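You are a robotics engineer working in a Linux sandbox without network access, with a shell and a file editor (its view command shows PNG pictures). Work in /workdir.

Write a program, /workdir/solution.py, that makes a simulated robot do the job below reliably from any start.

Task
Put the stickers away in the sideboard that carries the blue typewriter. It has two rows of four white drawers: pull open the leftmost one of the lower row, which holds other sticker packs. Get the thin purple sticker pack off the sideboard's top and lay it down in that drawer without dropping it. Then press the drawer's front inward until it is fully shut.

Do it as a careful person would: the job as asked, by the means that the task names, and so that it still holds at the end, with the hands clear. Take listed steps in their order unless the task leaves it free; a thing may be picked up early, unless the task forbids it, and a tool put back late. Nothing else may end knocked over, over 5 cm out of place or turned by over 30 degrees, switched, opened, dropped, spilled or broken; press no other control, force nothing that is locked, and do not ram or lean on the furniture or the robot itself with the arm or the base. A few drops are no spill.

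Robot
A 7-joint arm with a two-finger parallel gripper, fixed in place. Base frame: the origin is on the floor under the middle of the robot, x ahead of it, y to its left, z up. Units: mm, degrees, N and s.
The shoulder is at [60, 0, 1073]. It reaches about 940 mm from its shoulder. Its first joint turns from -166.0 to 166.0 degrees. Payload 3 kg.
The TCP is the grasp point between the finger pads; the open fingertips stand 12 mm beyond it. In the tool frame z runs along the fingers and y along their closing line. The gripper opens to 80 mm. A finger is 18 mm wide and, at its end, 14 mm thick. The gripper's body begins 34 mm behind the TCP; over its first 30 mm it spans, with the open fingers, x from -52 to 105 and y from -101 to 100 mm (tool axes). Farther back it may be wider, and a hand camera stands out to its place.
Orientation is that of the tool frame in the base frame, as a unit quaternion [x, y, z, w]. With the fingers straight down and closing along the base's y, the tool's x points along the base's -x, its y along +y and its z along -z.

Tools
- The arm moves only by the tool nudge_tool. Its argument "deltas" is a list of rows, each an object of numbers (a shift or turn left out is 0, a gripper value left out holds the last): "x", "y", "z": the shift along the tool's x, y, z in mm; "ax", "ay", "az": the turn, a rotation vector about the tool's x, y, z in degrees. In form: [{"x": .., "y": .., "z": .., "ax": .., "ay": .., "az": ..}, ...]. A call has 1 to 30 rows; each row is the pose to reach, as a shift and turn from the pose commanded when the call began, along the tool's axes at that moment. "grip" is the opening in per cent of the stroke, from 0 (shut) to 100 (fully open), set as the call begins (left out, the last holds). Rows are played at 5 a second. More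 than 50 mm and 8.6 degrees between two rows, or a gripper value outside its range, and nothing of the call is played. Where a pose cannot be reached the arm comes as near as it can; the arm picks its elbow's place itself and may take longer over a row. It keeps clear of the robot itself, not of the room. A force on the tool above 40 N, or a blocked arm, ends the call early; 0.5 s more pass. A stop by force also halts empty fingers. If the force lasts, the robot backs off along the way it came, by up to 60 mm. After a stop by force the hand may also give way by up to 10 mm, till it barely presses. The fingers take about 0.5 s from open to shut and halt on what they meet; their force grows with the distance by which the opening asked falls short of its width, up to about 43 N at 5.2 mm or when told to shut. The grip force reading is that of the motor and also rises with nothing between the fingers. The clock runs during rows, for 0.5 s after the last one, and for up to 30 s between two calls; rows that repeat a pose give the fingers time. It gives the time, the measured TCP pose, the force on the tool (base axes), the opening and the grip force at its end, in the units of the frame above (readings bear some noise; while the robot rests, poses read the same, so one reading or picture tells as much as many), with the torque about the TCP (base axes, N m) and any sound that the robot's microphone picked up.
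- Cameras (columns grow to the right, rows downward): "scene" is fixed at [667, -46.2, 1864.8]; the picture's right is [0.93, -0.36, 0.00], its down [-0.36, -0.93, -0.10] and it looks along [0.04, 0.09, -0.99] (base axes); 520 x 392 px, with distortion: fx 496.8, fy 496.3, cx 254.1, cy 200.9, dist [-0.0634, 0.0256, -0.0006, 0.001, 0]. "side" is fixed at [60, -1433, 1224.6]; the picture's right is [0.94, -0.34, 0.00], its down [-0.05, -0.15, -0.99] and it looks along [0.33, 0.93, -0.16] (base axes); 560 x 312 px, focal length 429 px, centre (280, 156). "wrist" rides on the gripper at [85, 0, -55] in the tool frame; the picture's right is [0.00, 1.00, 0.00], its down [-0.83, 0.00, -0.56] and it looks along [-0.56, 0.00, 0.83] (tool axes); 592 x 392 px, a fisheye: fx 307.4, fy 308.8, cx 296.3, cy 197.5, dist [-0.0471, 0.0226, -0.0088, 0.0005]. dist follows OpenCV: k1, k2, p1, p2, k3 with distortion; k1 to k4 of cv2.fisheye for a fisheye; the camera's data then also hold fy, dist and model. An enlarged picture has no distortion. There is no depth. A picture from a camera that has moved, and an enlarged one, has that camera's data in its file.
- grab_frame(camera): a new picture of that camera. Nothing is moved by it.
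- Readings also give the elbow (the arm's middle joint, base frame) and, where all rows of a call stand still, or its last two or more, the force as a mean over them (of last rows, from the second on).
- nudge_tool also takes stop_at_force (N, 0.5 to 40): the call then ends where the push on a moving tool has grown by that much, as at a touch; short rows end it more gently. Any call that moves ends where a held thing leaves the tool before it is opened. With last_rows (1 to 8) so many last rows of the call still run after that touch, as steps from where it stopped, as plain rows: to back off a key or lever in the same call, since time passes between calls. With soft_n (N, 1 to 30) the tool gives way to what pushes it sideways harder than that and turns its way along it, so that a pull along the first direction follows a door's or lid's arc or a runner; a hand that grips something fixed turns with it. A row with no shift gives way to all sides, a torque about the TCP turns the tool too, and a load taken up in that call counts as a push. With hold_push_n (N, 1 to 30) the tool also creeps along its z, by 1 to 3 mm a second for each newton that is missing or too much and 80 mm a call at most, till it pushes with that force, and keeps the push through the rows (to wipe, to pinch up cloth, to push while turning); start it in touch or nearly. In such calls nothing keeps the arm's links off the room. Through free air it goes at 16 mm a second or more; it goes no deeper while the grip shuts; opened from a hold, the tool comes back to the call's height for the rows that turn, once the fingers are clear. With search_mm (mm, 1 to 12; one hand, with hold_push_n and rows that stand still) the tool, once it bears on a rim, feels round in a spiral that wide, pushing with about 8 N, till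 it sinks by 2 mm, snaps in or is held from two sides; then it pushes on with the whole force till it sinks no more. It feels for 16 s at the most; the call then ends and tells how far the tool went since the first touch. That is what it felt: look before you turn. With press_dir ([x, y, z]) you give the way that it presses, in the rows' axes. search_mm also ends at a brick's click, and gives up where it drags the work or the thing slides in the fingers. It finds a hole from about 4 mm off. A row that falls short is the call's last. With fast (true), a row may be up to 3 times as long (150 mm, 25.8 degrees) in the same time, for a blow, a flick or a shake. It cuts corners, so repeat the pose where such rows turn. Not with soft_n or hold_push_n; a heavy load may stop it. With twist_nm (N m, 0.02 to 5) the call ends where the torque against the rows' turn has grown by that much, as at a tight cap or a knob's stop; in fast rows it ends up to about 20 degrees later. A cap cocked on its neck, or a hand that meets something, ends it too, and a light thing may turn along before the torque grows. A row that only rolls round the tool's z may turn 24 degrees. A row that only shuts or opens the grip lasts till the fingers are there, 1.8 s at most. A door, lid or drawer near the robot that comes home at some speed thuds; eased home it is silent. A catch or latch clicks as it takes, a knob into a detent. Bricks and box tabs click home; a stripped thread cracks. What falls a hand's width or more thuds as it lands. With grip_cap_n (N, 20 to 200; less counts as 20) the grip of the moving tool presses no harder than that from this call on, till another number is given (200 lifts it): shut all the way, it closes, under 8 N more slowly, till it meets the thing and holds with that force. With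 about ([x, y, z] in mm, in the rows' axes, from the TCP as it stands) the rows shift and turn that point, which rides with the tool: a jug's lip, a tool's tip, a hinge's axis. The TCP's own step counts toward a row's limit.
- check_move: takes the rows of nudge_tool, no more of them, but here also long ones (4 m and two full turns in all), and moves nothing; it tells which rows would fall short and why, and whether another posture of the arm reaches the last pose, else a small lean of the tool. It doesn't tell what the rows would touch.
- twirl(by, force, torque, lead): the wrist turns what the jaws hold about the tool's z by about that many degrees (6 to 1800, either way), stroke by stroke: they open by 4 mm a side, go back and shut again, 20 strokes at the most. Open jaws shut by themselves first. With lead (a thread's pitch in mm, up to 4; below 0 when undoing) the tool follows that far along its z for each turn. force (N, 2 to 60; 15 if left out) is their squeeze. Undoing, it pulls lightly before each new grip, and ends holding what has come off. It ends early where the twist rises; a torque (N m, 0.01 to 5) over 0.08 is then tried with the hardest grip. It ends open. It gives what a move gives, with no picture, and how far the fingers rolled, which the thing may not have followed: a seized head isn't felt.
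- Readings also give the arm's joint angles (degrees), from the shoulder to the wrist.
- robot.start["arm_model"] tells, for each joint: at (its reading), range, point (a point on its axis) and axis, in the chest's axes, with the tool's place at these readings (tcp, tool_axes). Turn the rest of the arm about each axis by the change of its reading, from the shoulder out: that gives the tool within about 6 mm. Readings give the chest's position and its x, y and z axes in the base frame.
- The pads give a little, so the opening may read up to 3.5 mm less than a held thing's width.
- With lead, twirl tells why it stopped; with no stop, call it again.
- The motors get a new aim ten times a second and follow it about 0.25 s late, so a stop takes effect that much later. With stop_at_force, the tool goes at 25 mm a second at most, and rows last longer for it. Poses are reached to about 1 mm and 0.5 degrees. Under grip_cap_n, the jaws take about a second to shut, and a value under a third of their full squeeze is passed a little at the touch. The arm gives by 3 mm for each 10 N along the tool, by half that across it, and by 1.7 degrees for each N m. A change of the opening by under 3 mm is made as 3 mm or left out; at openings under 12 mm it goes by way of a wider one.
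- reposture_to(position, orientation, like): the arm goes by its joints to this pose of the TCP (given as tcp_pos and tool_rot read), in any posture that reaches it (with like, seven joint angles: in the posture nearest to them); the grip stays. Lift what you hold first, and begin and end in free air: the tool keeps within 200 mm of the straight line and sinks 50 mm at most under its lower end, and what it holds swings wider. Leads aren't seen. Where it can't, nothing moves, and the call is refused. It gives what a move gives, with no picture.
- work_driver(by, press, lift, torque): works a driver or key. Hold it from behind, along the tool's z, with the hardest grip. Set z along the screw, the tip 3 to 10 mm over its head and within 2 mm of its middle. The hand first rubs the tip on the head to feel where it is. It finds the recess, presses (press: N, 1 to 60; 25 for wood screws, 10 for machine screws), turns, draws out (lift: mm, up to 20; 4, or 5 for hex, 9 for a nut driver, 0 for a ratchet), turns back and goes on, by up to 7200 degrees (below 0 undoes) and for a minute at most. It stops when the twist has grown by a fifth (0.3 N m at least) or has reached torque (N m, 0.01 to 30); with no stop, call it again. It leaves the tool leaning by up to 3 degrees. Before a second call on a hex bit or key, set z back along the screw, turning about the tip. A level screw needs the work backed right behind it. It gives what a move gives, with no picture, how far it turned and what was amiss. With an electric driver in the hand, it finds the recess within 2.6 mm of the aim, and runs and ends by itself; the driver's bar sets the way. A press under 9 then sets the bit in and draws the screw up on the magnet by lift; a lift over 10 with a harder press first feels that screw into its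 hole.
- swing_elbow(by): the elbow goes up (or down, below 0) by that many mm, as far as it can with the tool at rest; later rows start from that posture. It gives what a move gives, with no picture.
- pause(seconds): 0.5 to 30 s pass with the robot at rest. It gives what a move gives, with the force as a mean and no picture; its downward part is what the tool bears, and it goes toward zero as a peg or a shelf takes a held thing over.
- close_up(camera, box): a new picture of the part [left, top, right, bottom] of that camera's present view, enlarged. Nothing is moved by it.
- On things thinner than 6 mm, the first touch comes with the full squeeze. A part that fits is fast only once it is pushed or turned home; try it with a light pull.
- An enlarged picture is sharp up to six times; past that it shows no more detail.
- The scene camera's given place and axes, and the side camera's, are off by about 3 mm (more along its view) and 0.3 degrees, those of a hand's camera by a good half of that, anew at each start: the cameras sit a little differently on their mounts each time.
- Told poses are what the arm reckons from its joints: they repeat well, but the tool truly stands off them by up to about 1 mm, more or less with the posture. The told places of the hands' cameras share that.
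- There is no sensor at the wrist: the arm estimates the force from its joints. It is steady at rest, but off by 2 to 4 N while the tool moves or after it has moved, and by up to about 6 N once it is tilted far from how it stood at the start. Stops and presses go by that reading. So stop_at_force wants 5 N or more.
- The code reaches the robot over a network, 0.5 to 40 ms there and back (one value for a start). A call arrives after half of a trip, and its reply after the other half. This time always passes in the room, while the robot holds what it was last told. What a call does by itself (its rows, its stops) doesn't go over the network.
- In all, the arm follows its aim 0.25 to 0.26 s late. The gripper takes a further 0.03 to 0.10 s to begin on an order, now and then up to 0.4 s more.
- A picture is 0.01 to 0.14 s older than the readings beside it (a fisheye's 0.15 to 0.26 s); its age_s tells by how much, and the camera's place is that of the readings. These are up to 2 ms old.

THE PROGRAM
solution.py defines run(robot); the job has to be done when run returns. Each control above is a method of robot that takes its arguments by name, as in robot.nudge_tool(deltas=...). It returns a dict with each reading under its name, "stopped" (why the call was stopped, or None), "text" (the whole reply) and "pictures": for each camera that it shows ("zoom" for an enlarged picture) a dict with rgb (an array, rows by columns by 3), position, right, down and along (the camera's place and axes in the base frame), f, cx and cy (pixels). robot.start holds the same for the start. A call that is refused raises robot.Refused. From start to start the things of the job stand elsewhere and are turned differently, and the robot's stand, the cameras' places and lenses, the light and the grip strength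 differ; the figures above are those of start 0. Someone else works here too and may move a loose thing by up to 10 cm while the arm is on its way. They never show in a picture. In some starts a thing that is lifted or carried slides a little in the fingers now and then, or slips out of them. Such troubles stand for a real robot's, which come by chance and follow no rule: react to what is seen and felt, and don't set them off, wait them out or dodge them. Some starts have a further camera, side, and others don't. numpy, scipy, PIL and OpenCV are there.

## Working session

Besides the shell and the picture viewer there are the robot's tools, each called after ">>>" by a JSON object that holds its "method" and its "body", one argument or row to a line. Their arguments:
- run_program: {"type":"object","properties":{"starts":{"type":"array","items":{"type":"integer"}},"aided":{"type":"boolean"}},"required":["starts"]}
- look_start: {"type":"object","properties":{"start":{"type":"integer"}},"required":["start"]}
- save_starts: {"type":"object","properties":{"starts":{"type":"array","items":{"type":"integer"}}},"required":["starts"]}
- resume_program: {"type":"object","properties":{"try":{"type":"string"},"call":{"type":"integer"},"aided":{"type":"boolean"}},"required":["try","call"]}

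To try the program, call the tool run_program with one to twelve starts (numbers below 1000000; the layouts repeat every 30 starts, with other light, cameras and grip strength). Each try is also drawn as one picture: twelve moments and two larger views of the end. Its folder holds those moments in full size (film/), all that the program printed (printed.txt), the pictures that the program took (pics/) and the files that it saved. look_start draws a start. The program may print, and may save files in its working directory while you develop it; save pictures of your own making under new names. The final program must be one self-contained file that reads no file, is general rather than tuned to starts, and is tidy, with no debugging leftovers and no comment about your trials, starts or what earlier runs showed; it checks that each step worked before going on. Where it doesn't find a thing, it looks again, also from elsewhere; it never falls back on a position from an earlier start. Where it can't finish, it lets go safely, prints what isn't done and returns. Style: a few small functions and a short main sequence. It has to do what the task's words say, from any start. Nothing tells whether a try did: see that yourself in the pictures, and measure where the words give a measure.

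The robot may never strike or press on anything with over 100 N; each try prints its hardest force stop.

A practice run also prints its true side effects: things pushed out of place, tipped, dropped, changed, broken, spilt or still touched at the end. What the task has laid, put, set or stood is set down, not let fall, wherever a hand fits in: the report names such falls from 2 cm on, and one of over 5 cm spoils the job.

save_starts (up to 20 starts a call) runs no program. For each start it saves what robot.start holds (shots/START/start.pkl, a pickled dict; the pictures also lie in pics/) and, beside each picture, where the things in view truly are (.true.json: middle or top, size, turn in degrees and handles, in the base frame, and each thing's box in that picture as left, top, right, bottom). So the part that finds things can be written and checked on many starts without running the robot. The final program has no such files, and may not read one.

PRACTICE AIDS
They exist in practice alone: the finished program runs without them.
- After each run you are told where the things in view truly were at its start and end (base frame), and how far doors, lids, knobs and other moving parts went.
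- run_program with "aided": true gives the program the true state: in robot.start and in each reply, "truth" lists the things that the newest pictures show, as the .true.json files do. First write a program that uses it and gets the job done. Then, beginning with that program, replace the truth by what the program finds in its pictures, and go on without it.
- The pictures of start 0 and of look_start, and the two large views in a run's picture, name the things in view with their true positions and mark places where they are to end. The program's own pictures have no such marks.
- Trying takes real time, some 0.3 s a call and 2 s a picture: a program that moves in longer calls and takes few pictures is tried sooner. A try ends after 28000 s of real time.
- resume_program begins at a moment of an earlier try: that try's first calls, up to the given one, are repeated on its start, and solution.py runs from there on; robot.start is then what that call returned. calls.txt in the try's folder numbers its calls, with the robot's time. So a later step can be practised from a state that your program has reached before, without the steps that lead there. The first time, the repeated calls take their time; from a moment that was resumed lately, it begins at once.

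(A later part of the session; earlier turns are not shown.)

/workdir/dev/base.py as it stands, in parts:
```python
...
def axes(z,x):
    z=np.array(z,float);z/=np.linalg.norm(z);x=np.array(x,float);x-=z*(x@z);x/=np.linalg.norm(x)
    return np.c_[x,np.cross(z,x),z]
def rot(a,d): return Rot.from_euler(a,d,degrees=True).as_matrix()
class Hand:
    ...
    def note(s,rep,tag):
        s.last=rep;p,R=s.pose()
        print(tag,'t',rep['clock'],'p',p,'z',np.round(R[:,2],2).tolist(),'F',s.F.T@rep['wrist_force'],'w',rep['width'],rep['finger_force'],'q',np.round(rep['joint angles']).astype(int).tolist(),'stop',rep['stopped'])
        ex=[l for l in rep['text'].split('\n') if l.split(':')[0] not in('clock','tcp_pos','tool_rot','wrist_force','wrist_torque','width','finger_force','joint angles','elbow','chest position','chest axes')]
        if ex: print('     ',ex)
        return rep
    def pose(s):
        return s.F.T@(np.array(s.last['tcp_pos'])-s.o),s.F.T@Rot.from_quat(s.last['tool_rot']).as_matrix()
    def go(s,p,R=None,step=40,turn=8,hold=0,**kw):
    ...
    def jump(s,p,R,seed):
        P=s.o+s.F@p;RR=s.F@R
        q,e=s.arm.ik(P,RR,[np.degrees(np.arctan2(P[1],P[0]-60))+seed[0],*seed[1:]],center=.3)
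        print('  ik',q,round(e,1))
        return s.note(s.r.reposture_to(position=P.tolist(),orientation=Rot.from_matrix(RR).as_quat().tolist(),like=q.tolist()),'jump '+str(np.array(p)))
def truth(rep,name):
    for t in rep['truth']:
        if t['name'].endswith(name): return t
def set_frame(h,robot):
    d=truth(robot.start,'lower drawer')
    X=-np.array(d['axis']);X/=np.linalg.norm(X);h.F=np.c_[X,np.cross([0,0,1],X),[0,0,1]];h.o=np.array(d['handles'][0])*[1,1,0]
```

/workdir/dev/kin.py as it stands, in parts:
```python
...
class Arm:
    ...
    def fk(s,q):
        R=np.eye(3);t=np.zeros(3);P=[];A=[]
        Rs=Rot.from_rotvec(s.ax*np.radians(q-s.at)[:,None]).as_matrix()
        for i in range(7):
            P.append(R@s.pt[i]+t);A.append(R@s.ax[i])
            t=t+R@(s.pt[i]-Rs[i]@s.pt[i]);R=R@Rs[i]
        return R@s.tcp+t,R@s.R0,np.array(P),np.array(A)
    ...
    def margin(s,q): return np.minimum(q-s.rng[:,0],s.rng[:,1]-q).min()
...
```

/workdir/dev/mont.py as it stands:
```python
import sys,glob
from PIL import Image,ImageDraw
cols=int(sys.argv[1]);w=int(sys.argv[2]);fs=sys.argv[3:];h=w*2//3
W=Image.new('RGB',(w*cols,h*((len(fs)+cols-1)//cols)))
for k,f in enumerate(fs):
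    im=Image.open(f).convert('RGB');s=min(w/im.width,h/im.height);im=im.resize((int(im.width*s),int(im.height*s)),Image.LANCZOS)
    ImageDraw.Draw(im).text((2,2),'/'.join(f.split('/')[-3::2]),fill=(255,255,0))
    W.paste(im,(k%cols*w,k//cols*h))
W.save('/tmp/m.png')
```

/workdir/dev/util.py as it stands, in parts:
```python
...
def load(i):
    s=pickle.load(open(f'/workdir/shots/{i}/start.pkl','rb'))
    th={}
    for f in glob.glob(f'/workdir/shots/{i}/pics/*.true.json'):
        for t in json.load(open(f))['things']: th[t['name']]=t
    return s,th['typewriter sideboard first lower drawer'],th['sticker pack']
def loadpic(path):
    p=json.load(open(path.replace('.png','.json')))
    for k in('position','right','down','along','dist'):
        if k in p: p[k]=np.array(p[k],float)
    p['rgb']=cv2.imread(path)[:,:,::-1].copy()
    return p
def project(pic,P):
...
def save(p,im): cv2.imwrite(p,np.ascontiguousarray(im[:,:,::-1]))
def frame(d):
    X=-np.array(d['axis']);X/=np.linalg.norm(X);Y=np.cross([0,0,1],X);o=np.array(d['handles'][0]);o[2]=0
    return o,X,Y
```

View /tmp/a.png

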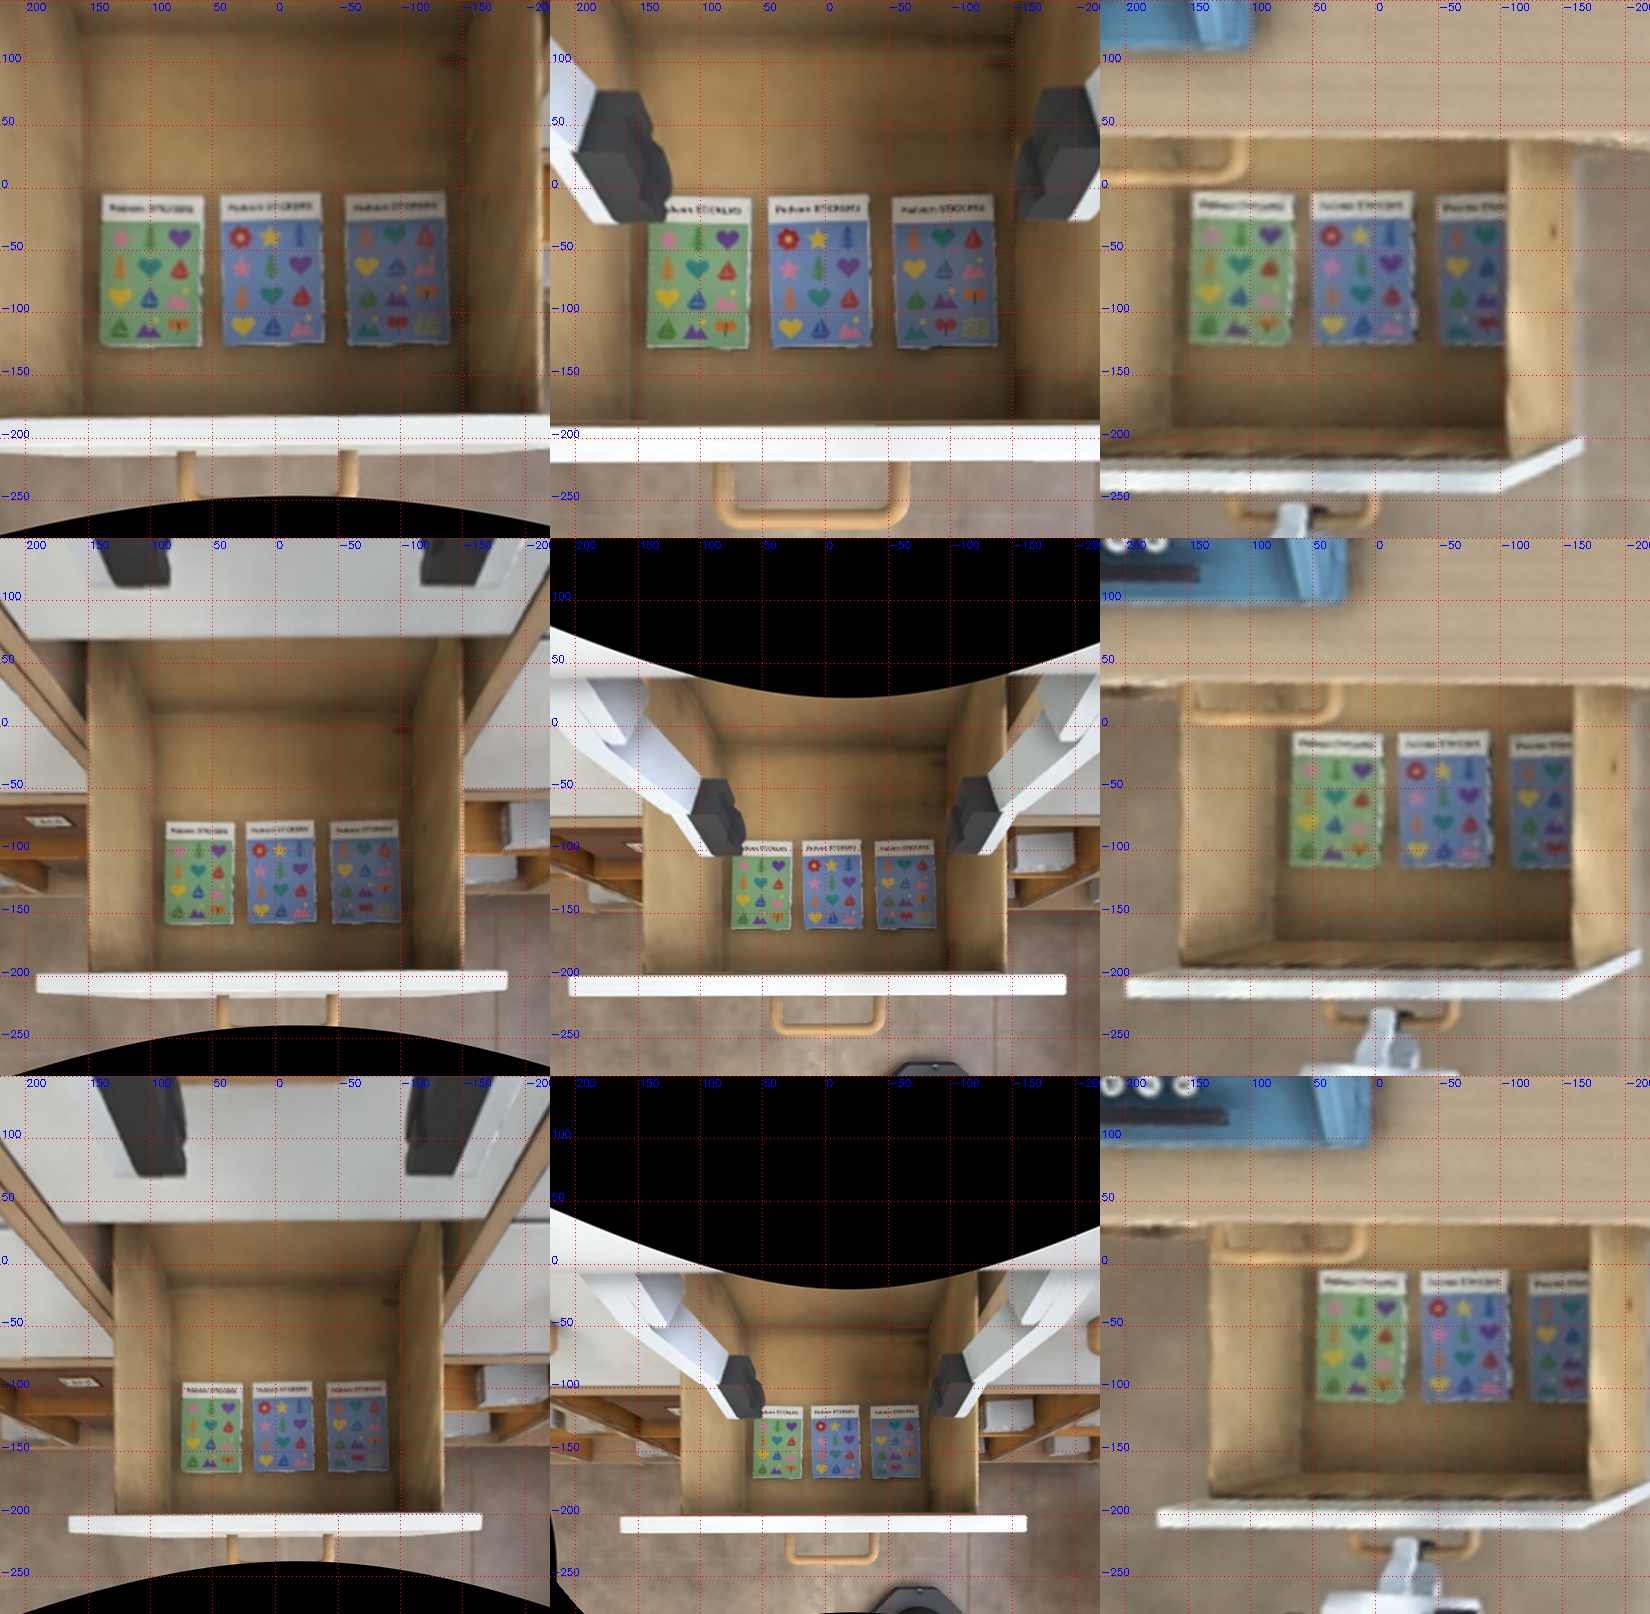

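```bash
cd /workdir; cat dev/base.py > solution.py; cat >> solution.py <<'E'
def pack(h,robot):
    rep=robot.grab_frame(camera='wrist')
    for t in rep['truth']:
        if t['name']=='sticker pack':
            c=h.F.T@(np.array(t['centre'])-h.o);print('PACK',c,t['yaw'],t['tilt'])
            if c[2]>900: out=c
    return out
def run(robot):
    h=Hand(robot);set_frame(h,robot)
    c=h.F.T@(np.array(truth(robot.start,'sticker pack')['centre'])-h.o)
    R=rot('y',-30)@axes([0,0,-1],[1,0,0])
    h.jump([c[0]-60,c[1],1090],R,[0,30,0,90,0,30,-170])
    c=pack(h,robot)
    h.go([c[0]+22,c[1],985],R,grip=60)
    pack(h,robot)
    h.go([c[0]+22,c[1],962],R,step=3,stop_at_force=5)
    h.note(robot.pause(seconds=.5),'pause')
    p,_=h.pose()
    h.go(p+[-50,0,0],R,step=5,hold_push_n=7,press_dir=(R.T@[0,0,-1]).tolist())
    pack(h,robot)
    p,_=h.pose()
    R2=rot('z',20)@R
    h.go(p+[-30,0,0],R2,step=3,hold_push_n=7,press_dir=(R.T@[0,0,-1]).tolist())
    pack(h,robot)
    p,_=h.pose()
    h.go(p+[0,0,0],rot('z',5)@R,turn=1.5,hold_push_n=7,press_dir=(R2.T@[0,0,-1]).tolist())
    pack(h,robot)
    robot.grab_frame(camera='side')
    h.go(p+[-20,0,100],R)
    pack(h,robot)
E
```

```text
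(no output)
```

>>> {"method": "run_program", "body": {
  "starts": [8],
  "aided": true
}}

```text
start 8: the program ran to its end; ended at 19 s after 15 calls; force stops 0; side effects: none; picture: runs/004_start8/film.png
truly, at the start (base frame, mm): typewriter sideboard first lower drawer middle [910.0, 323.0, 635.0], slid to 0.0 (shut 0.0, open 260.0); sticker pack middle [910.0, -98.0, 952.0], turned -5.0 degrees
truly, at the end (base frame, mm): typewriter sideboard first lower drawer middle [910.0, 323.0, 635.0], slid to 0.0 (shut 0.0, open 260.0); sticker pack middle [829.0, -101.0, 952.0], turned 3.0 degrees; typewriter sideboard second upper drawer middle [910.0, -40.0, 813.0], slid to 0.0 (shut 0.0, open 260.0); letter p key middle [902.0, 259.0, 1010.0], slid to -0.0 (shut 0.0, open 9.0); letter l key middle [881.0, 270.0, 1001.0], slid to -0.0 (shut 0.0, open 9.0); digit 0 key middle [923.0, 270.0, 1019.0], slid to -0.0 (shut 0.0, open 9.0); letter o key middle [902.0, 281.0, 1010.0], slid to -0.0 (shut 0.0, open 9.0); letter k key middle [881.0, 292.0, 1001.0], slid to -0.0 (shut 0.0, open 9.0); typewriter sideboard third upper drawer middle [910.0, -402.0, 813.0], slid to 0.0 (shut 0.0, open 260.0); digit 9 key middle [923.0, 292.0, 1019.0], slid to -0.0 (shut 0.0, open 9.0); letter m key middle [860.0, 304.0, 992.0], slid to -0.0 (shut 0.0, open 9.0); letter i key middle [902.0, 304.0, 1010.0], slid to -0.0 (shut 0.0, open 9.0); letter j key middle [881.0, 315.0, 1001.0], slid to -0.0 (shut 0.0, open 9.0); digit 8 key middle [923.0, 315.0, 1019.0], slid to -0.0 (shut 0.0, open 9.0); letter n key middle [860.0, 326.0, 992.0], slid to -0.0 (shut 0.0, open 9.0); letter u key middle [902.0, 326.0, 1010.0], slid to -0.0 (shut 0.0, open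 9.0)
truly, parts that move: typewriter sideboard first lower drawer slides from 0 (shut) to 260 (open) mm: 0 at the start, 0 to 0 on the way, 0 at the end; typewriter sideboard second upper drawer slides from 0 (shut) to 260 (open) mm: 0 at the start, 0 to 0 on the way, 0 at the end; letter p key slides from 0 (shut) to 9 (open) mm: -0 at the start, -0 to -0 on the way, -0 at the end; letter l key slides from 0 (shut) to 9 (open) mm: -0 at the start, -0 to -0 on the way, -0 at the end; digit 0 key slides from 0 (shut) to 9 (open) mm: -0 at the start, -0 to -0 on the way, -0 at the end; letter o key slides from 0 (shut) to 9 (open) mm: -0 at the start, -0 to -0 on the way, -0 at the end; letter k key slides from 0 (shut) to 9 (open) mm: -0 at the start, -0 to -0 on the way, -0 at the end; digit 9 key slides from 0 (shut) to 9 (open) mm: -0 at the start, -0 to -0 on the way, -0 at the end
  ik [ -24.4   32.3   21.5   82.7  -11.3   37.3 -181.9] 0.0
jump [  92. -421. 1090.] t 5.0 p [  92.3 -420.9 1089.7] z [0.5, 0.0, -0.87] F [-1.  -0.4 -0.9] w 80.1 0.1 q [-24, 32, 22, 83, -11, 37, -182] stop None
PACK [ 152. -421.  952.] -5.0 0
go [ 174. -421.  985.] t 6.4 p [ 173.7 -421.8  987.4] z [0.5, -0.0, -0.87] F [-0.3 -0.3  0.5] w 48.1 0.0 q [-16, 58, 18, 53, -15, 41, -182] stop None
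      ["joints allow a turn about the tool's z of: [320.0, -30.0]"]
PACK [ 152. -421.  952.] -5.0 0
go [ 174. -421.  962.] t 8.7 p [ 174.  -421.3  969.9] z [0.5, -0.0, -0.86] F [ 0.5 -0.4  0.1] w 48.1 0.0 q [-16, 59, 18, 54, -16, 39, -182] stop stopped in row 9: the force on the tool changed by as much as was asked; the commanded pose now lies on the row's line, as far along as the tool got
      ["joints allow a turn about the tool's z of: [320.0, -30.0]", "stopped in row 9: the force on the tool changed by as much as was asked; the commanded pose now lies on the row's line, as far along as the tool got"]
pause t 9.7 p [ 174.  -421.1  969.9] z [0.5, -0.0, -0.86] F [ 0.7 -0.2 -0.2] w 48.1 0.1 q [-16, 59, 18, 54, -16, 39, -182] stop None
      ['mean force: [0.64, -0.37, -0.15]']
go [ 124.  -421.1  969.9] t 12.3 p [ 123.8 -420.5  969.9] z [0.5, 0.0, -0.86] F [1.9 0.8 4.6] w 48.1 0.1 q [-22, 46, 19, 78, -16, 29, -180] stop None
      ["joints allow a turn about the tool's z of: [330.0, -40.0]"]
PACK [ 102. -421.  952.] -5.0 0
go [  93.8 -420.5  969.9] t 14.9 p [  93.7 -420.9  969.9] z [0.46, 0.17, -0.87] F [0.5 0.5 8.3] w 48.1 0.0 q [-34, 45, 33, 84, -13, 31, -205] stop None
      ["joints allow a turn about the tool's z of: [360.0, -20.0]"]
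PACK [  73. -428.  952.] 15.0 0
go [  93.7 -420.9  969.9] t 17.4 p [  93.9 -421.1  969.9] z [0.5, 0.05, -0.87] F [-0.3 -0.6  6.1] w 48.1 0.2 q [-27, 42, 24, 87, -15, 25, -186] stop None
      ["joints allow a turn about the tool's z of: [340.0, -40.0]"]
PACK [  73. -424.  952.] 4.0 0
go [  73.7 -420.9 1069.9] t 18.8 p [  73.3 -421.3 1064.7] z [0.5, -0.0, -0.87] F [-0.3 -0.2  0.2] w 48.1 0.0 q [-28, 30, 24, 90, -13, 32, -180] stop None
      ["joints allow a turn about the tool's z of: [330.0, -50.0]"]
PACK [  71. -424.  952.] 3.0 0
```

```bash
cd /workdir; python3 dev/mont.py 3 592 $(ls runs/004_start8/pics/*.png | grep -v 000_ | sed -n '1,2p;5,7p')
```

```text
(no output)
```

View /tmp/m.png

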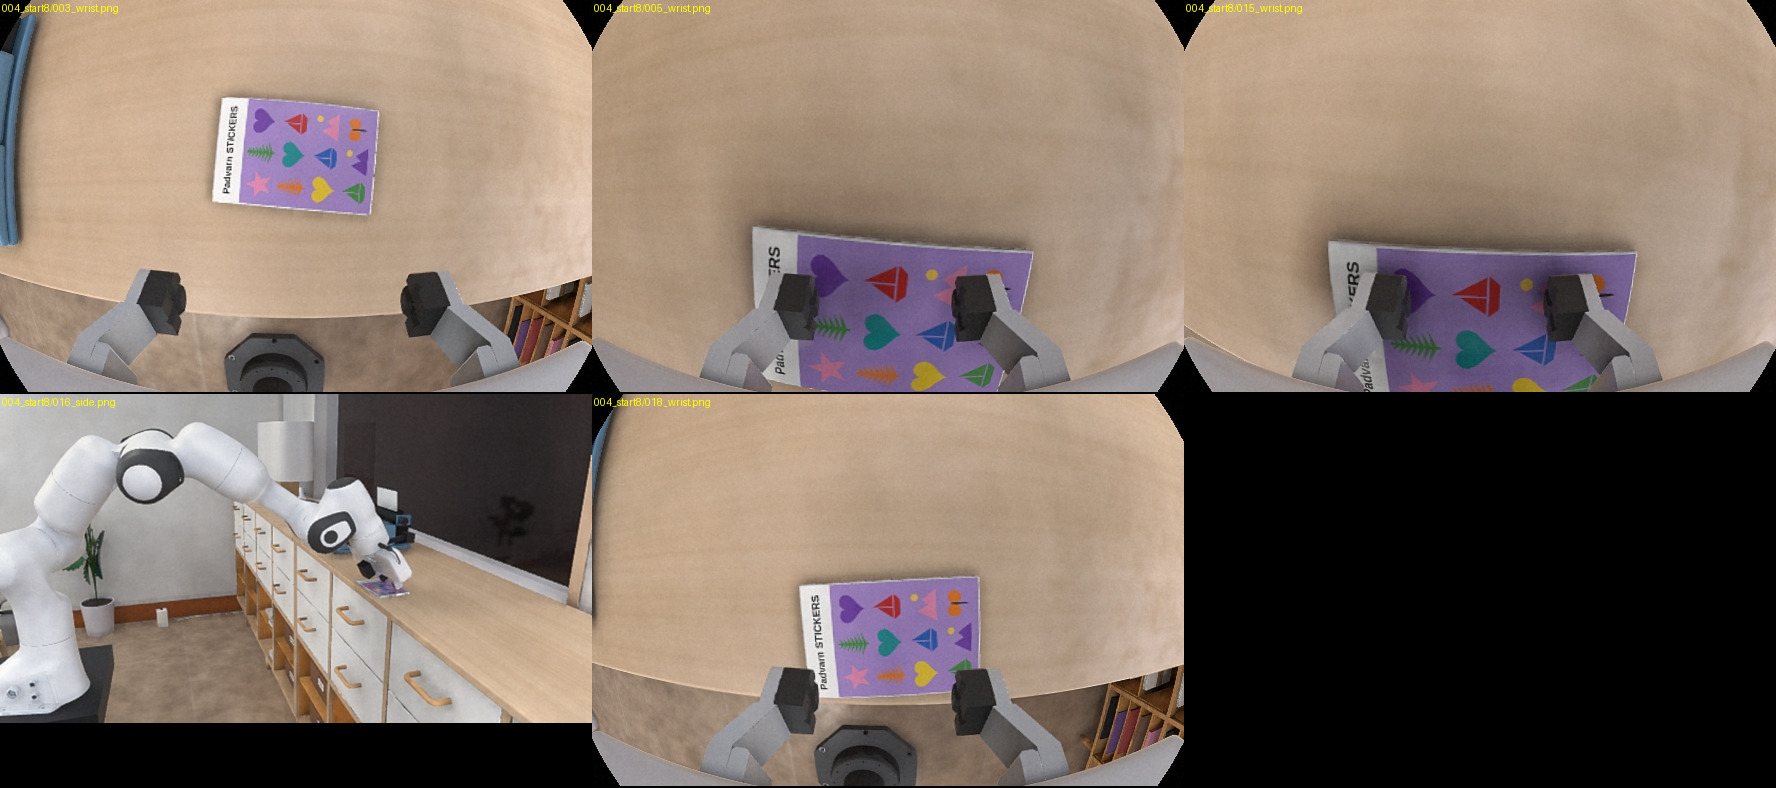

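```bash
cd /workdir/dev; cat > plan.py <<'E'
from util import *
from kin import *
np.set_printoptions(precision=0,suppress=True,linewidth=170)
def rot(a,d): return Rot.from_euler(a,d,degrees=True).as_matrix()
def boxes(out):
    B={'cab':([34,-1300,0],[460,1700,950]),'top':([20,-1300,930],[460,1700,950]),'type':([70,-110,950],[400,230,1100]),'uh':([-6,-56,854],[34,56,866]),'uh2':([-6,-420,854],[34,-306,866]),'uh3':([-6,-780,854],[34,-668,866]),'wall':([460,-1300,0],[600,1700,2500])}
    B['front']=([34-out,-172,578],[50-out,172,755]);B['lh']=([-6-out,-56,676],[34-out,56,688])
    if out:
        B['sl']=([34-out,150,578],[34,160,710]);B['sr']=([34-out,-160,578],[34,-150,710]);B['floor']=([34-out,-160,570],[34,160,589])
    return B
HAND=np.array([[x,y,z] for x in(-32,0,32) for y in np.linspace(-101,101,9) for z in(-34,-67,-100)]+[[-52,y,z] for y in(-30,0,30) for z in(-34,-64)]+[[x,y,z] for x in(70,105) for y in(-18,18) for z in(-40,-80)])
def clear(arm,q,F,o,B,fingers=False):
    p,R,P,A=arm.fk(q)
    pts=[(p+HAND@R.T,0,'hand')]
    if fingers: pts.append((p+np.array([[0,y,12] for y in(-50,0,50)])@R.T,9,'fing'))
    t=np.linspace(0,1,8)[:,None]
    z=R[:,2];w=P[5];f=p-z*210
    pts+=[(p-z*(110+140*t),52,'l7'),(w+(f-w)*t,60,'l6'),(P[3]+(w-P[3])*t,62,'fore'),(w+A[5]*(t*2-1)*75,55,'plate')]
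    best=(1e9,'')
    for X,r,n in pts:
        X=(X-o)@F
        for k,(a,b) in B.items():
            d=np.linalg.norm(np.maximum(0,np.maximum(np.array(a)-X,X-np.array(b))),axis=1).min()-r
            best=min(best,(round(d),n+'-'+k))
    return best
E
python3 - <<'E'
from plan import *
for i in [0,4,5,8,10,11,19,24,26]:
    s,d,pk=load(i);o,X,Y=frame(d);F=np.c_[X,Y,[0,0,1]];arm=Arm(s)
    c=(np.array(pk['centre'])-o)@F
    print(i,'shoulder',(np.array([60,0,0])-o)@F,'pack',c)
    def ik(n,p,R,seed,out=256):
        P=o+F@p;q,e=arm.ik(P,F@R,[np.degrees(np.arctan2(P[1],P[0]-60))+seed[0],*seed[1:]],center=.3)
        print('  ',n,q,round(e,1),'m',round(arm.margin(q)),clear(arm,q,F,o,boxes(out)));return q
    G=axes([1,0,0],[0,1,0])
    ik('edge-',[5,c[1],952],G,[30,30,-20,120,-140,50,-100])
    ik('edge-pre',[-60,c[1],952],G,[30,30,-20,120,-140,50,-100])
    ik('edge+',[5,c[1],952],G,[-30,30,20,120,140,50,-80])
    L=rot('x',35)@axes([0,0,-1],[-1,0,0])
    ik('lay',[-85,40,642],L,[0,60,0,70,0,30,20])
    ik('lay2',[-85,0,618],rot('x',-5)@L,[0,60,0,70,0,30,20])
    ik('above',[-85,40,850],L,[0,60,0,70,0,30,20])
    ik('push',[20,0,718],rot('y',12)@G,[10,55,0,110,-130,60,-100],0)
E
```

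```text
0 shoulder [-648. -323.    0.] pack [ 152. -411.  952.]
   edge- [  70.   85.  -76.  129. -164.   60.  -17.] 16.8 m 0 (20, 'hand-uh2')
   edge-pre [  77.   82.  -74.  141. -164.   65.  -18.] 8.4 m 0 (86, 'hand-uh2')
   edge+ [ -61.   35.   51.  128.  162.   55. -107.] 0.0 m 2 (23, 'hand-uh2')
   lay [-0. 71. 33. 95. 19. 11. -8.] 0.0 m 28 (-24, 'plate-front')
   lay2 [ 0. 70. 28. 96. 16. 11. -6.] 0.0 m 29 (-28, 'plate-front')
   above [ -2.  40.  34. 110.  28.  23.  -2.] 0.0 m 56 (27, 'hand-uh')
   push [  42.   64.  -12.   89. -136.   50. -101.] 0.0 m 28 (16, 'hand-lh')
4 shoulder [-665. -416.    0.] pack [ 152. -221.  952.]
   edge- [ 105.   36.  -40.  118. -150.   51.  -86.] 0.0 m 14 (49, 'hand-top')
   edge-pre [ 107.   26.  -38.  131. -149.   58.  -90.] 0.0 m 15 (103, 'hand-uh2')
   edge+ [ -11.   97.   78.  122.  164.   68. -173.] 13.6 m 0 (48, 'hand-top')
   lay [62. 75. 25. 76. 27. 18. -4.] 0.0 m 24 (-22, 'plate-front')
   lay2 [61. 75. 22. 79. 22. 17. -1.] 0.0 m 24 (-23, 'plate-front')
   above [57. 47. 27. 95. 25. 25.  7.] 0.0 m 52 (27, 'hand-uh')
   push [  82.   72.   -0.   71. -130.   50. -118.] 0.0 m 27 (16, 'hand-lh')
5 shoulder [-598. -373.    0.] pack [ 152. -468.  952.]
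   edge- [  75.   84.  -75.  138. -164.   65.  -17.] 10.9 m 0 (26, 'hand-uh2')
   edge-pre [  81.   80.  -73.  150. -164.   70.  -18.] 0.6 m 0 (89, 'hand-uh2')
   edge+ [ -62.   25.   48.  137.  161.   61. -100.] 0.0 m 3 (28, 'hand-uh2')
   lay [ 4. 71. 35. 99. 18.  4. -4.] 0.0 m 28 (-22, 'plate-front')
   lay2 [  4.  70.  30. 101.  15.   4.  -1.] 0.0 m 29 (-23, 'plate-front')
   above [  2.  39.  36. 115.  31.  17.   1.] 0.0 m 50 (27, 'hand-uh')
   push [  41.   61.   -2.   94. -133.   58. -107.] 0.0 m 31 (16, 'hand-lh')
8 shoulder [-698. -323.    0.] pack [ 152. -421.  952.]
   edge- [  63.   88.  -77.  118. -164.   56.  -15.] 20.8 m 0 (19, 'hand-uh2')
   edge-pre [  71.   86.  -75.  132. -164.   62.  -16.] 15.3 m 0 (85, 'hand-uh2')
   edge+ [ -58.   42.   49.  116.  161.   49. -109.] 0.0 m 3 (23, 'hand-uh2')
   lay [  5.  73.  27.  82.  23.  20. -10.] 0.0 m 26 (-24, 'plate-front')
   lay2 [ 5. 73. 24. 83. 20. 20. -7.] 0.0 m 26 (-29, 'plate-front')
   above [ 1. 45. 30. 99. 25. 29. -0.] 0.0 m 54 (27, 'hand-uh')
   push [  38.   69.  -12.   76. -135.   44. -105.] 0.0 m 29 (16, 'hand-lh')
10 shoulder [-716. -366.    0.] pack [ 152. -459.  952.]
   edge- [ 106.   88.  -77.  114. -164.   54.  -16.] 21.6 m 0 (19, 'hand-uh2')
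   edge-pre [ 114.   86.  -76.  128. -164.   60.  -16.] 17.1 m 0 (85, 'hand-uh2')
   edge+ [ -12.   45.   51.  112.  161.   47. -112.] 0.0 m 3 (24, 'hand-uh2')
   lay [59. 77. 22. 70. 28. 26. -7.] 0.0 m 22 (-23, 'plate-front')
   lay2 [58. 77. 19. 72. 24. 25. -5.] 0.0 m 22 (-27, 'plate-front')
   above [52. 50. 27. 90. 23. 31.  4.] 0.0 m 49 (27, 'hand-uh')
   push [  77.   75.   -1.   65. -134.   45. -117.] 0.0 m 24 (16, 'hand-lh')
11 shoulder [-648. -323.    0.] pack [ 152. -518.  952.]
   edge- [  57.   96.  -78.  125. -164.   70.   -7.] 12.5 m 0 (48, 'hand-top')
   edge-pre [  62.   93.  -75.  138. -164.   77.   -8.] 7.3 m 0 (109, 'hand-uh2')
   edge+ [-61.  33.  40. 121. 149.  53. -93.] 0.0 m 15 (49, 'hand-top')
   lay [-0. 71. 33. 95. 19. 11. -8.] 0.0 m 28 (-24, 'plate-front')
   lay2 [ 0. 70. 28. 96. 16. 11. -6.] 0.0 m 29 (-27, 'plate-front')
   above [ -2.  40.  34. 110.  28.  23.  -2.] 0.0 m 56 (27, 'hand-uh')
   push [  42.   64.  -12.   89. -136.   50. -101.] 0.0 m 28 (16, 'hand-lh')
19 shoulder [-716. -366.    0.] pack [ 152. -194.  952.]
   edge- [ 102.   43.  -44.  108. -152.   45.  -80.] 0.0 m 12 (49, 'hand-top')
   edge-pre [ 105.   33.  -42.  123. -152.   53.  -84.] 0.0 m 12 (106, 'hand-front')
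   edge+ [  -8.   96.   80.  112.  164.   60. -172.] 17.8 m 0 (48, 'hand-top')
   lay [59. 77. 22. 70. 28. 26. -7.] 0.0 m 22 (-23, 'plate-front')
   lay2 [58. 77. 19. 72. 24. 25. -5.] 0.0 m 22 (-27, 'plate-front')
   above [52. 50. 27. 90. 23. 31.  4.] 0.0 m 49 (27, 'hand-uh')
   push [  77.   75.   -1.   65. -134.   45. -117.] 0.0 m 24 (16, 'hand-lh')
24 shoulder [-665. -281.    0.] pack [ 114. -353.  952.]
   edge- [  24.   83.  -75.  125. -164.   57.  -19.] 17.6 m 0 (19, 'hand-uh2')
   edge-pre [  32.   81.  -75.  138. -164.   62.  -19.] 9.7 m 0 (86, 'hand-uh2')
   edge+ [-108.   41.   55.  124.  163.   53. -113.] 0.0 m 1 (23, 'hand-uh2')
   lay [-50.  70.  33.  96.  18.  14. -11.] 0.0 m 29 (-24, 'plate-front')
   lay2 [-49.  70.  28.  96.  15.  14.  -9.] 0.0 m 29 (-29, 'plate-front')
   above [-52.  40.  35. 111.  28.  26.  -5.] 0.0 m 59 (27, 'hand-uh')
   push [   1.   65.  -21.   90. -137.   46.  -93.] 0.0 m 27 (16, 'hand-lh')
26 shoulder [-598. -273.    0.] pack [ 152. -448.  952.]
   edge- [  64.   92.  -75.  136. -164.   73.   -9.] 9.7 m 0 (21, 'hand-uh2')
   edge-pre [  69.   88.  -73.  148. -164.   80.  -11.] 3.0 m 0 (87, 'hand-uh2')
   edge+ [-62.  25.  40. 133. 151.  59. -91.] 0.0 m 13 (23, 'hand-uh2')
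   lay [-11.  68.  37. 111.  14.   3. -10.] 0.0 m 31 (-24, 'plate-front')
   lay2 [-10.  67.  32. 111.  12.   3.  -8.] 0.0 m 32 (-29, 'plate-front')
   above [-14.  34.  43. 125.  33.  18.  -9.] 0.0 m 49 (27, 'hand-uh')
   push [  49.   58.  -19.  105. -138.   54.  -90.] 0.0 m 26 (16, 'hand-lh')
```

```bash
cd /workdir/dev; cat >> plan.py <<'E'
def cyl(c,a,t0,t1,r0,r1=None,n=5):
    r1=r0 if r1 is None else r1
    u=np.cross(a,[.3,.5,.81]);u/=np.linalg.norm(u);v=np.cross(a,u)
    th=np.linspace(0,2*np.pi,20,endpoint=False)[:,None]
    return np.vstack([c+a*t+r*(np.cos(th)*u+np.sin(th)*v) for t,r in zip(np.linspace(t0,t1,n),np.linspace(r0,r1,n))])
def body(arm,q):
    p,R,P,A=arm.fk(q);z=R[:,2];w=P[5];f=p-z*((p-w)@z);u=(f-w)/np.linalg.norm(f-w)
    return {'hand':p+HAND@R.T,'l7':np.vstack([cyl(p,-z,100,262,46,n=8),p+np.array([[-88,y,zz] for y in(-25,25) for zz in(-110,-140)])@R.T]),
      'l6':np.vstack([cyl(w,A[5],-50,50,50),cyl(w,u,0,88,46)]),
      'plate':np.vstack([cyl(w,A[5],50,125,52,42),cyl(w+A[5]*88,-A[4],0,180,40)]),
      'fore':np.vstack([cyl(w,-A[4],160,400,60,n=8),cyl(P[3],A[3],-100,100,62)])}
def clear(arm,q,F,o,B,skip=(),n=1):
    res=[]
    for nm,X in body(arm,q).items():
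        X=(X-o)@F
        for k,(a,b) in B.items():
            if nm+'-'+k in skip: continue
            d=np.maximum(np.array(a)-X,X-np.array(b))
            d=(np.linalg.norm(np.maximum(0,d),axis=1)+np.minimum(d.max(1),0)).min()
            res.append((round(d),nm+'-'+k))
    return sorted(res)[0] if n==1 else sorted(res)[:n]
E
python3 - <<'E'
from plan import *
out=[]
for st,f,q,box in[(1,'003_start1/pics/027_side',[26,34,3,104,10,59,22],(150,0,350,200)),(1,'003_start1/pics/017_side',[53,52,2,127,-125,76,-92],(240,112,440,312)),(1,'003_start1/pics/016_scene',[53,52,2,127,-125,76,-92],(50,0,250,200)),(8,'004_start8/pics/016_side',[-27,42,24,87,-15,25,-186],(220,20,420,220))]:
    s,d,pk=load(st);arm=Arm(s);pic=loadpic(f'../runs/{f}.png')
    im=cv2.resize(pic['rgb'][box[1]:box[3],box[0]:box[2]],None,fx=3,fy=3,interpolation=cv2.INTER_CUBIC)
    for (k,X),col in zip(body(arm,np.array(q,float)).items(),[(255,0,0),(0,160,0),(0,0,255),(255,0,255),(0,200,200)]):
        for u in (project(pic,X)-box[:2])*3: cv2.circle(im,tuple(int(v) for v in u),1,col,-1)
    out.append(im)
save('/tmp/a.png',np.vstack([np.hstack(out[:2]),np.hstack(out[2:])]))
E
```

```text
(no output)
```

View /tmp/a.png

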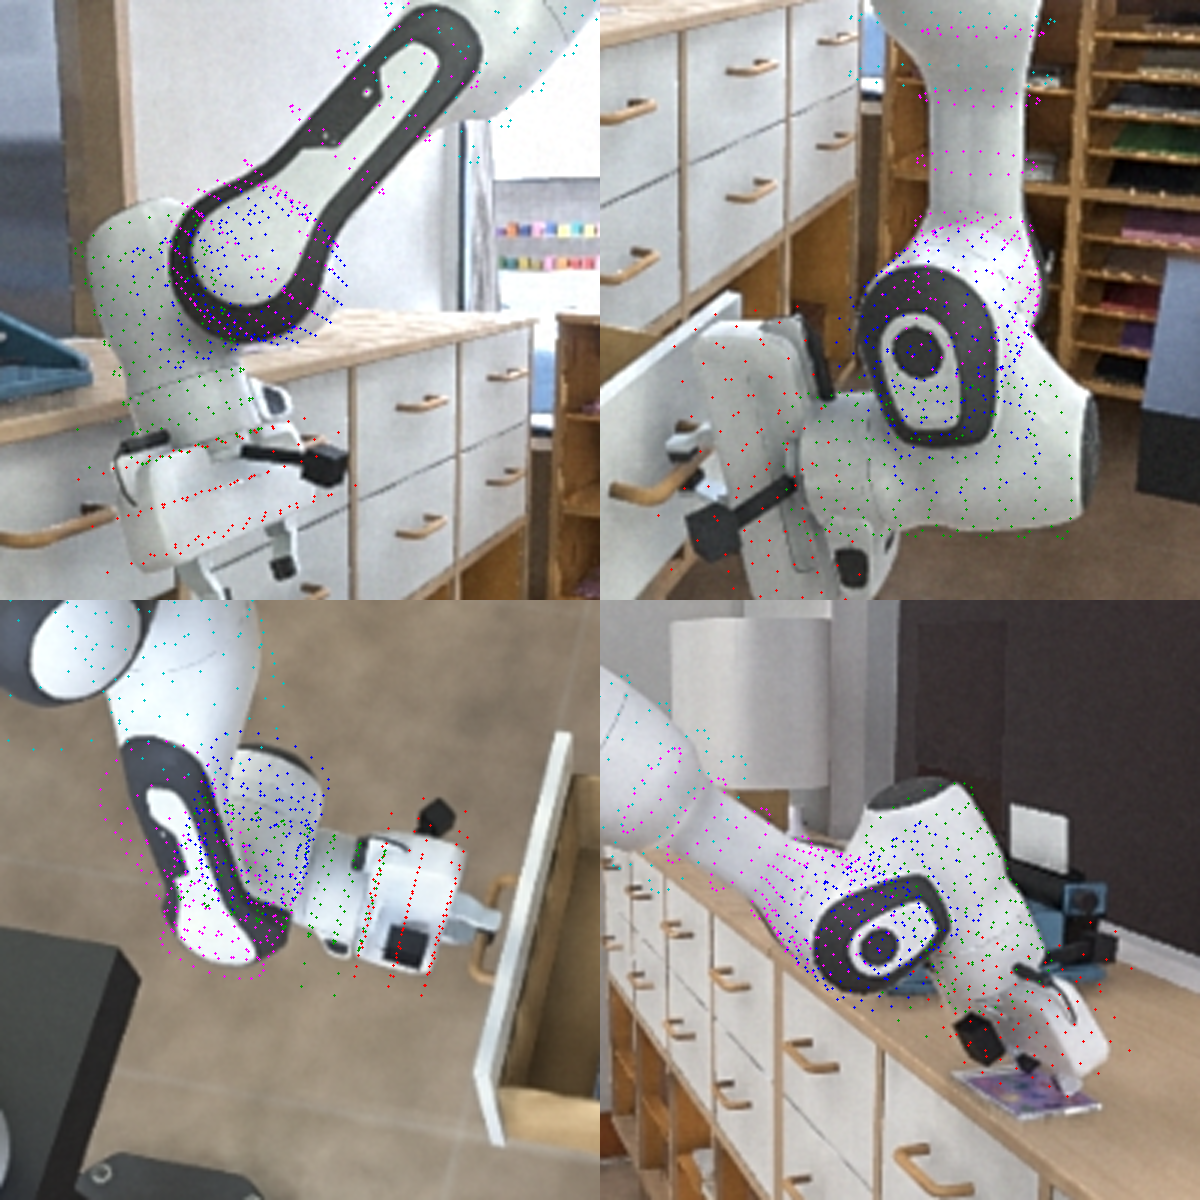

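```bash
cd /workdir/dev; python3 - <<'E'
s=open('plan.py').read()
s=s.replace("[[-52,y,z] for y in(-30,0,30) for z in(-34,-64)]","[[-52,y,z] for y in(55,100) for z in(-34,-75)]")
s=s.replace("[[-88,y,zz] for y in(-25,25) for zz in(-110,-140)]","[[-62+y,-62-y,zz] for y in(-14,14) for zz in(-110,-140)]")
open('plan.py','w').write(s)
E
python3 - <<'E'
from plan import *
for i in [4,8,10,26,5]:
    s,d,pk=load(i);o,X,Y=frame(d);F=np.c_[X,Y,[0,0,1]];arm=Arm(s)
    print(i,'shoulder',(np.array([60,0,0])-o)@F)
    for phi in(25,):
      L=rot('x',phi)@axes([0,0,-1],[-1,0,0])
      for q3 in(-20,5,30):
        P=o+F@[-92,45,880]
        q,e=arm.ik(P,F@L,[np.degrees(np.arctan2(P[1],P[0]-60))-q3*.7,45,q3,100,0,30,20])
        print('  phi',phi,'q0',q,round(e,1));r=[]
        for p in([-92,45,880],[-92,45,820],[-92,45,780],[-92,45,740],[-92,45,700],[-72,45,648],[-72,10,617],[-72,-10,617]):
            q,e=arm.ik(o+F@p,F@L,q);r.append(clear(arm,q,F,o,boxes(257),skip=('hand-floor',)))
        print('      ',q,round(e,1),r)
E
```

```text
4 shoulder [-665. -416.    0.]
  phi 25 q0 [78. 40.  4. 93. 30. 36. 13.] 0.0
       [70. 73. 10. 75. 34. 23. -3.] 0.0 [(37, 'l7-top'), (35, 'l7-uh'), (10, 'l7-uh'), (13, 'l7-uh'), (10, 'hand-front'), (20, 'l7-uh'), (6, 'l6-front'), (6, 'hand-sr')]
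  phi 25 q0 [67. 41. 17. 94. 18. 33. 20.] 0.0
       [63. 75. 18. 77. 17. 21.  7.] 0.0 [(37, 'l7-top'), (35, 'l7-uh'), (10, 'l7-uh'), (13, 'l7-uh'), (10, 'hand-front'), (20, 'l7-uh'), (12, 'l6-front'), (6, 'hand-sr')]
  phi 25 q0 [58. 44. 27. 94.  5. 32. 27.] 0.0
       [58. 77. 24. 77.  2. 20. 16.] 0.0 [(37, 'l7-top'), (35, 'l7-uh'), (10, 'l7-uh'), (13, 'l7-uh'), (10, 'hand-front'), (20, 'l7-uh'), (15, 'l6-front'), (6, 'hand-sr')]
8 shoulder [-698. -323.    0.]
  phi 25 q0 [22. 37.  7. 98. 30. 37.  4.] 0.0
       [ 16.  71.  11.  79.  33.  25. -11.] 0.0 [(37, 'l7-top'), (35, 'l7-uh'), (10, 'l7-uh'), (13, 'l7-uh'), (10, 'hand-front'), (20, 'l7-uh'), (11, 'l6-front'), (6, 'hand-sr')]
  phi 25 q0 [11. 39. 20. 99. 18. 35. 12.] 0.0
       [ 8. 73. 19. 80. 16. 22. -1.] 0.0 [(37, 'l7-top'), (35, 'l7-uh'), (10, 'l7-uh'), (13, 'l7-uh'), (10, 'hand-front'), (20, 'l7-uh'), (10, 'l6-front'), (6, 'hand-sr')]
  phi 25 q0 [ 1. 42. 31. 99.  5. 33. 19.] 0.0
       [ 2. 75. 25. 81.  1. 22.  8.] 0.0 [(37, 'l7-top'), (35, 'l7-uh'), (10, 'l7-uh'), (13, 'l7-uh'), (10, 'hand-front'), (20, 'l7-uh'), (12, 'l6-front'), (6, 'hand-sr')]
10 shoulder [-716. -366.    0.]
  phi 25 q0 [71. 43.  5. 88. 29. 40.  9.] 0.0
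       [66. 77.  9. 68. 30. 30. -4.] 0.0 [(37, 'l7-top'), (35, 'l7-uh'), (10, 'l7-uh'), (13, 'l7-uh'), (10, 'hand-front'), (20, 'l7-uh'), (7, 'l6-front'), (6, 'hand-sr')]
  phi 25 q0 [61. 44. 18. 89. 16. 38. 16.] 0.0
       [59. 78. 18. 69. 15. 27.  4.] 0.0 [(37, 'l7-top'), (35, 'l7-uh'), (10, 'l7-uh'), (13, 'l7-uh'), (10, 'hand-front'), (20, 'l7-uh'), (9, 'l6-front'), (6, 'hand-sr')]
  phi 25 q0 [52. 47. 28. 89.  4. 37. 23.] 0.0
       [53. 80. 25. 69.  1. 27. 11.] 0.0 [(37, 'l7-top'), (35, 'l7-uh'), (10, 'l7-uh'), (13, 'l7-uh'), (10, 'hand-front'), (20, 'l7-uh'), (13, 'l6-front'), (6, 'hand-sr')]
26 shoulder [-598. -273.    0.]
  phi 25 q0 [ 20.  22.  11. 123.  40.  28.  -5.] 0.0
       [  9.  61.  18. 105.  48.  11. -30.] 0.0 [(37, 'l7-top'), (35, 'l7-uh'), (10, 'l7-uh'), (13, 'l7-uh'), (10, 'hand-front'), (20, 'l7-uh'), (19, 'l6-front'), (6, 'hand-sr')]
  phi 25 q0 [  2.  24.  28. 125.  27.  25.   3.] 0.0
       [ -1.  63.  25. 108.  22.   7. -12.] 0.0 [(37, 'l7-top'), (35, 'l7-uh'), (10, 'l7-uh'), (13, 'l7-uh'), (10, 'hand-front'), (20, 'l7-uh'), (11, 'l6-front'), (6, 'hand-sr')]
  phi 25 q0 [-11.  28.  41. 125.  13.  23.  13.] 0.0
       [ -6.  65.  27. 109.   3.   5.   3.] 0.0 [(37, 'l7-top'), (35, 'l7-uh'), (10, 'l7-uh'), (13, 'l7-uh'), (10, 'hand-front'), (20, 'l7-uh'), (10, 'l6-front'), (6, 'hand-sr')]
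5 shoulder [-598. -373.    0.]
  phi 25 q0 [ 31.  29.   7. 113.  36.  28.   6.] 0.0
       [ 20.  65.  16.  96.  43.  12. -16.] 0.0 [(37, 'l7-top'), (35, 'l7-uh'), (10, 'l7-uh'), (13, 'l7-uh'), (10, 'hand-front'), (20, 'l7-uh'), (11, 'l6-front'), (6, 'hand-sr')]
  phi 25 q0 [ 17.  30.  22. 114.  23.  25.  15.] 0.0
       [12. 67. 23. 99. 20.  8. -1.] 0.0 [(37, 'l7-top'), (35, 'l7-uh'), (10, 'l7-uh'), (13, 'l7-uh'), (10, 'hand-front'), (20, 'l7-uh'), (10, 'l6-front'), (6, 'hand-sr')]
  phi 25 q0 [  6.  33.  33. 115.   9.  23.  24.] 0.0
       [  7.  69.  26. 100.   2.   7.  13.] 0.0 [(37, 'l7-top'), (35, 'l7-uh'), (10, 'l7-uh'), (13, 'l7-uh'), (10, 'hand-front'), (20, 'l7-uh'), (14, 'l6-front'), (6, 'hand-sr')]
```

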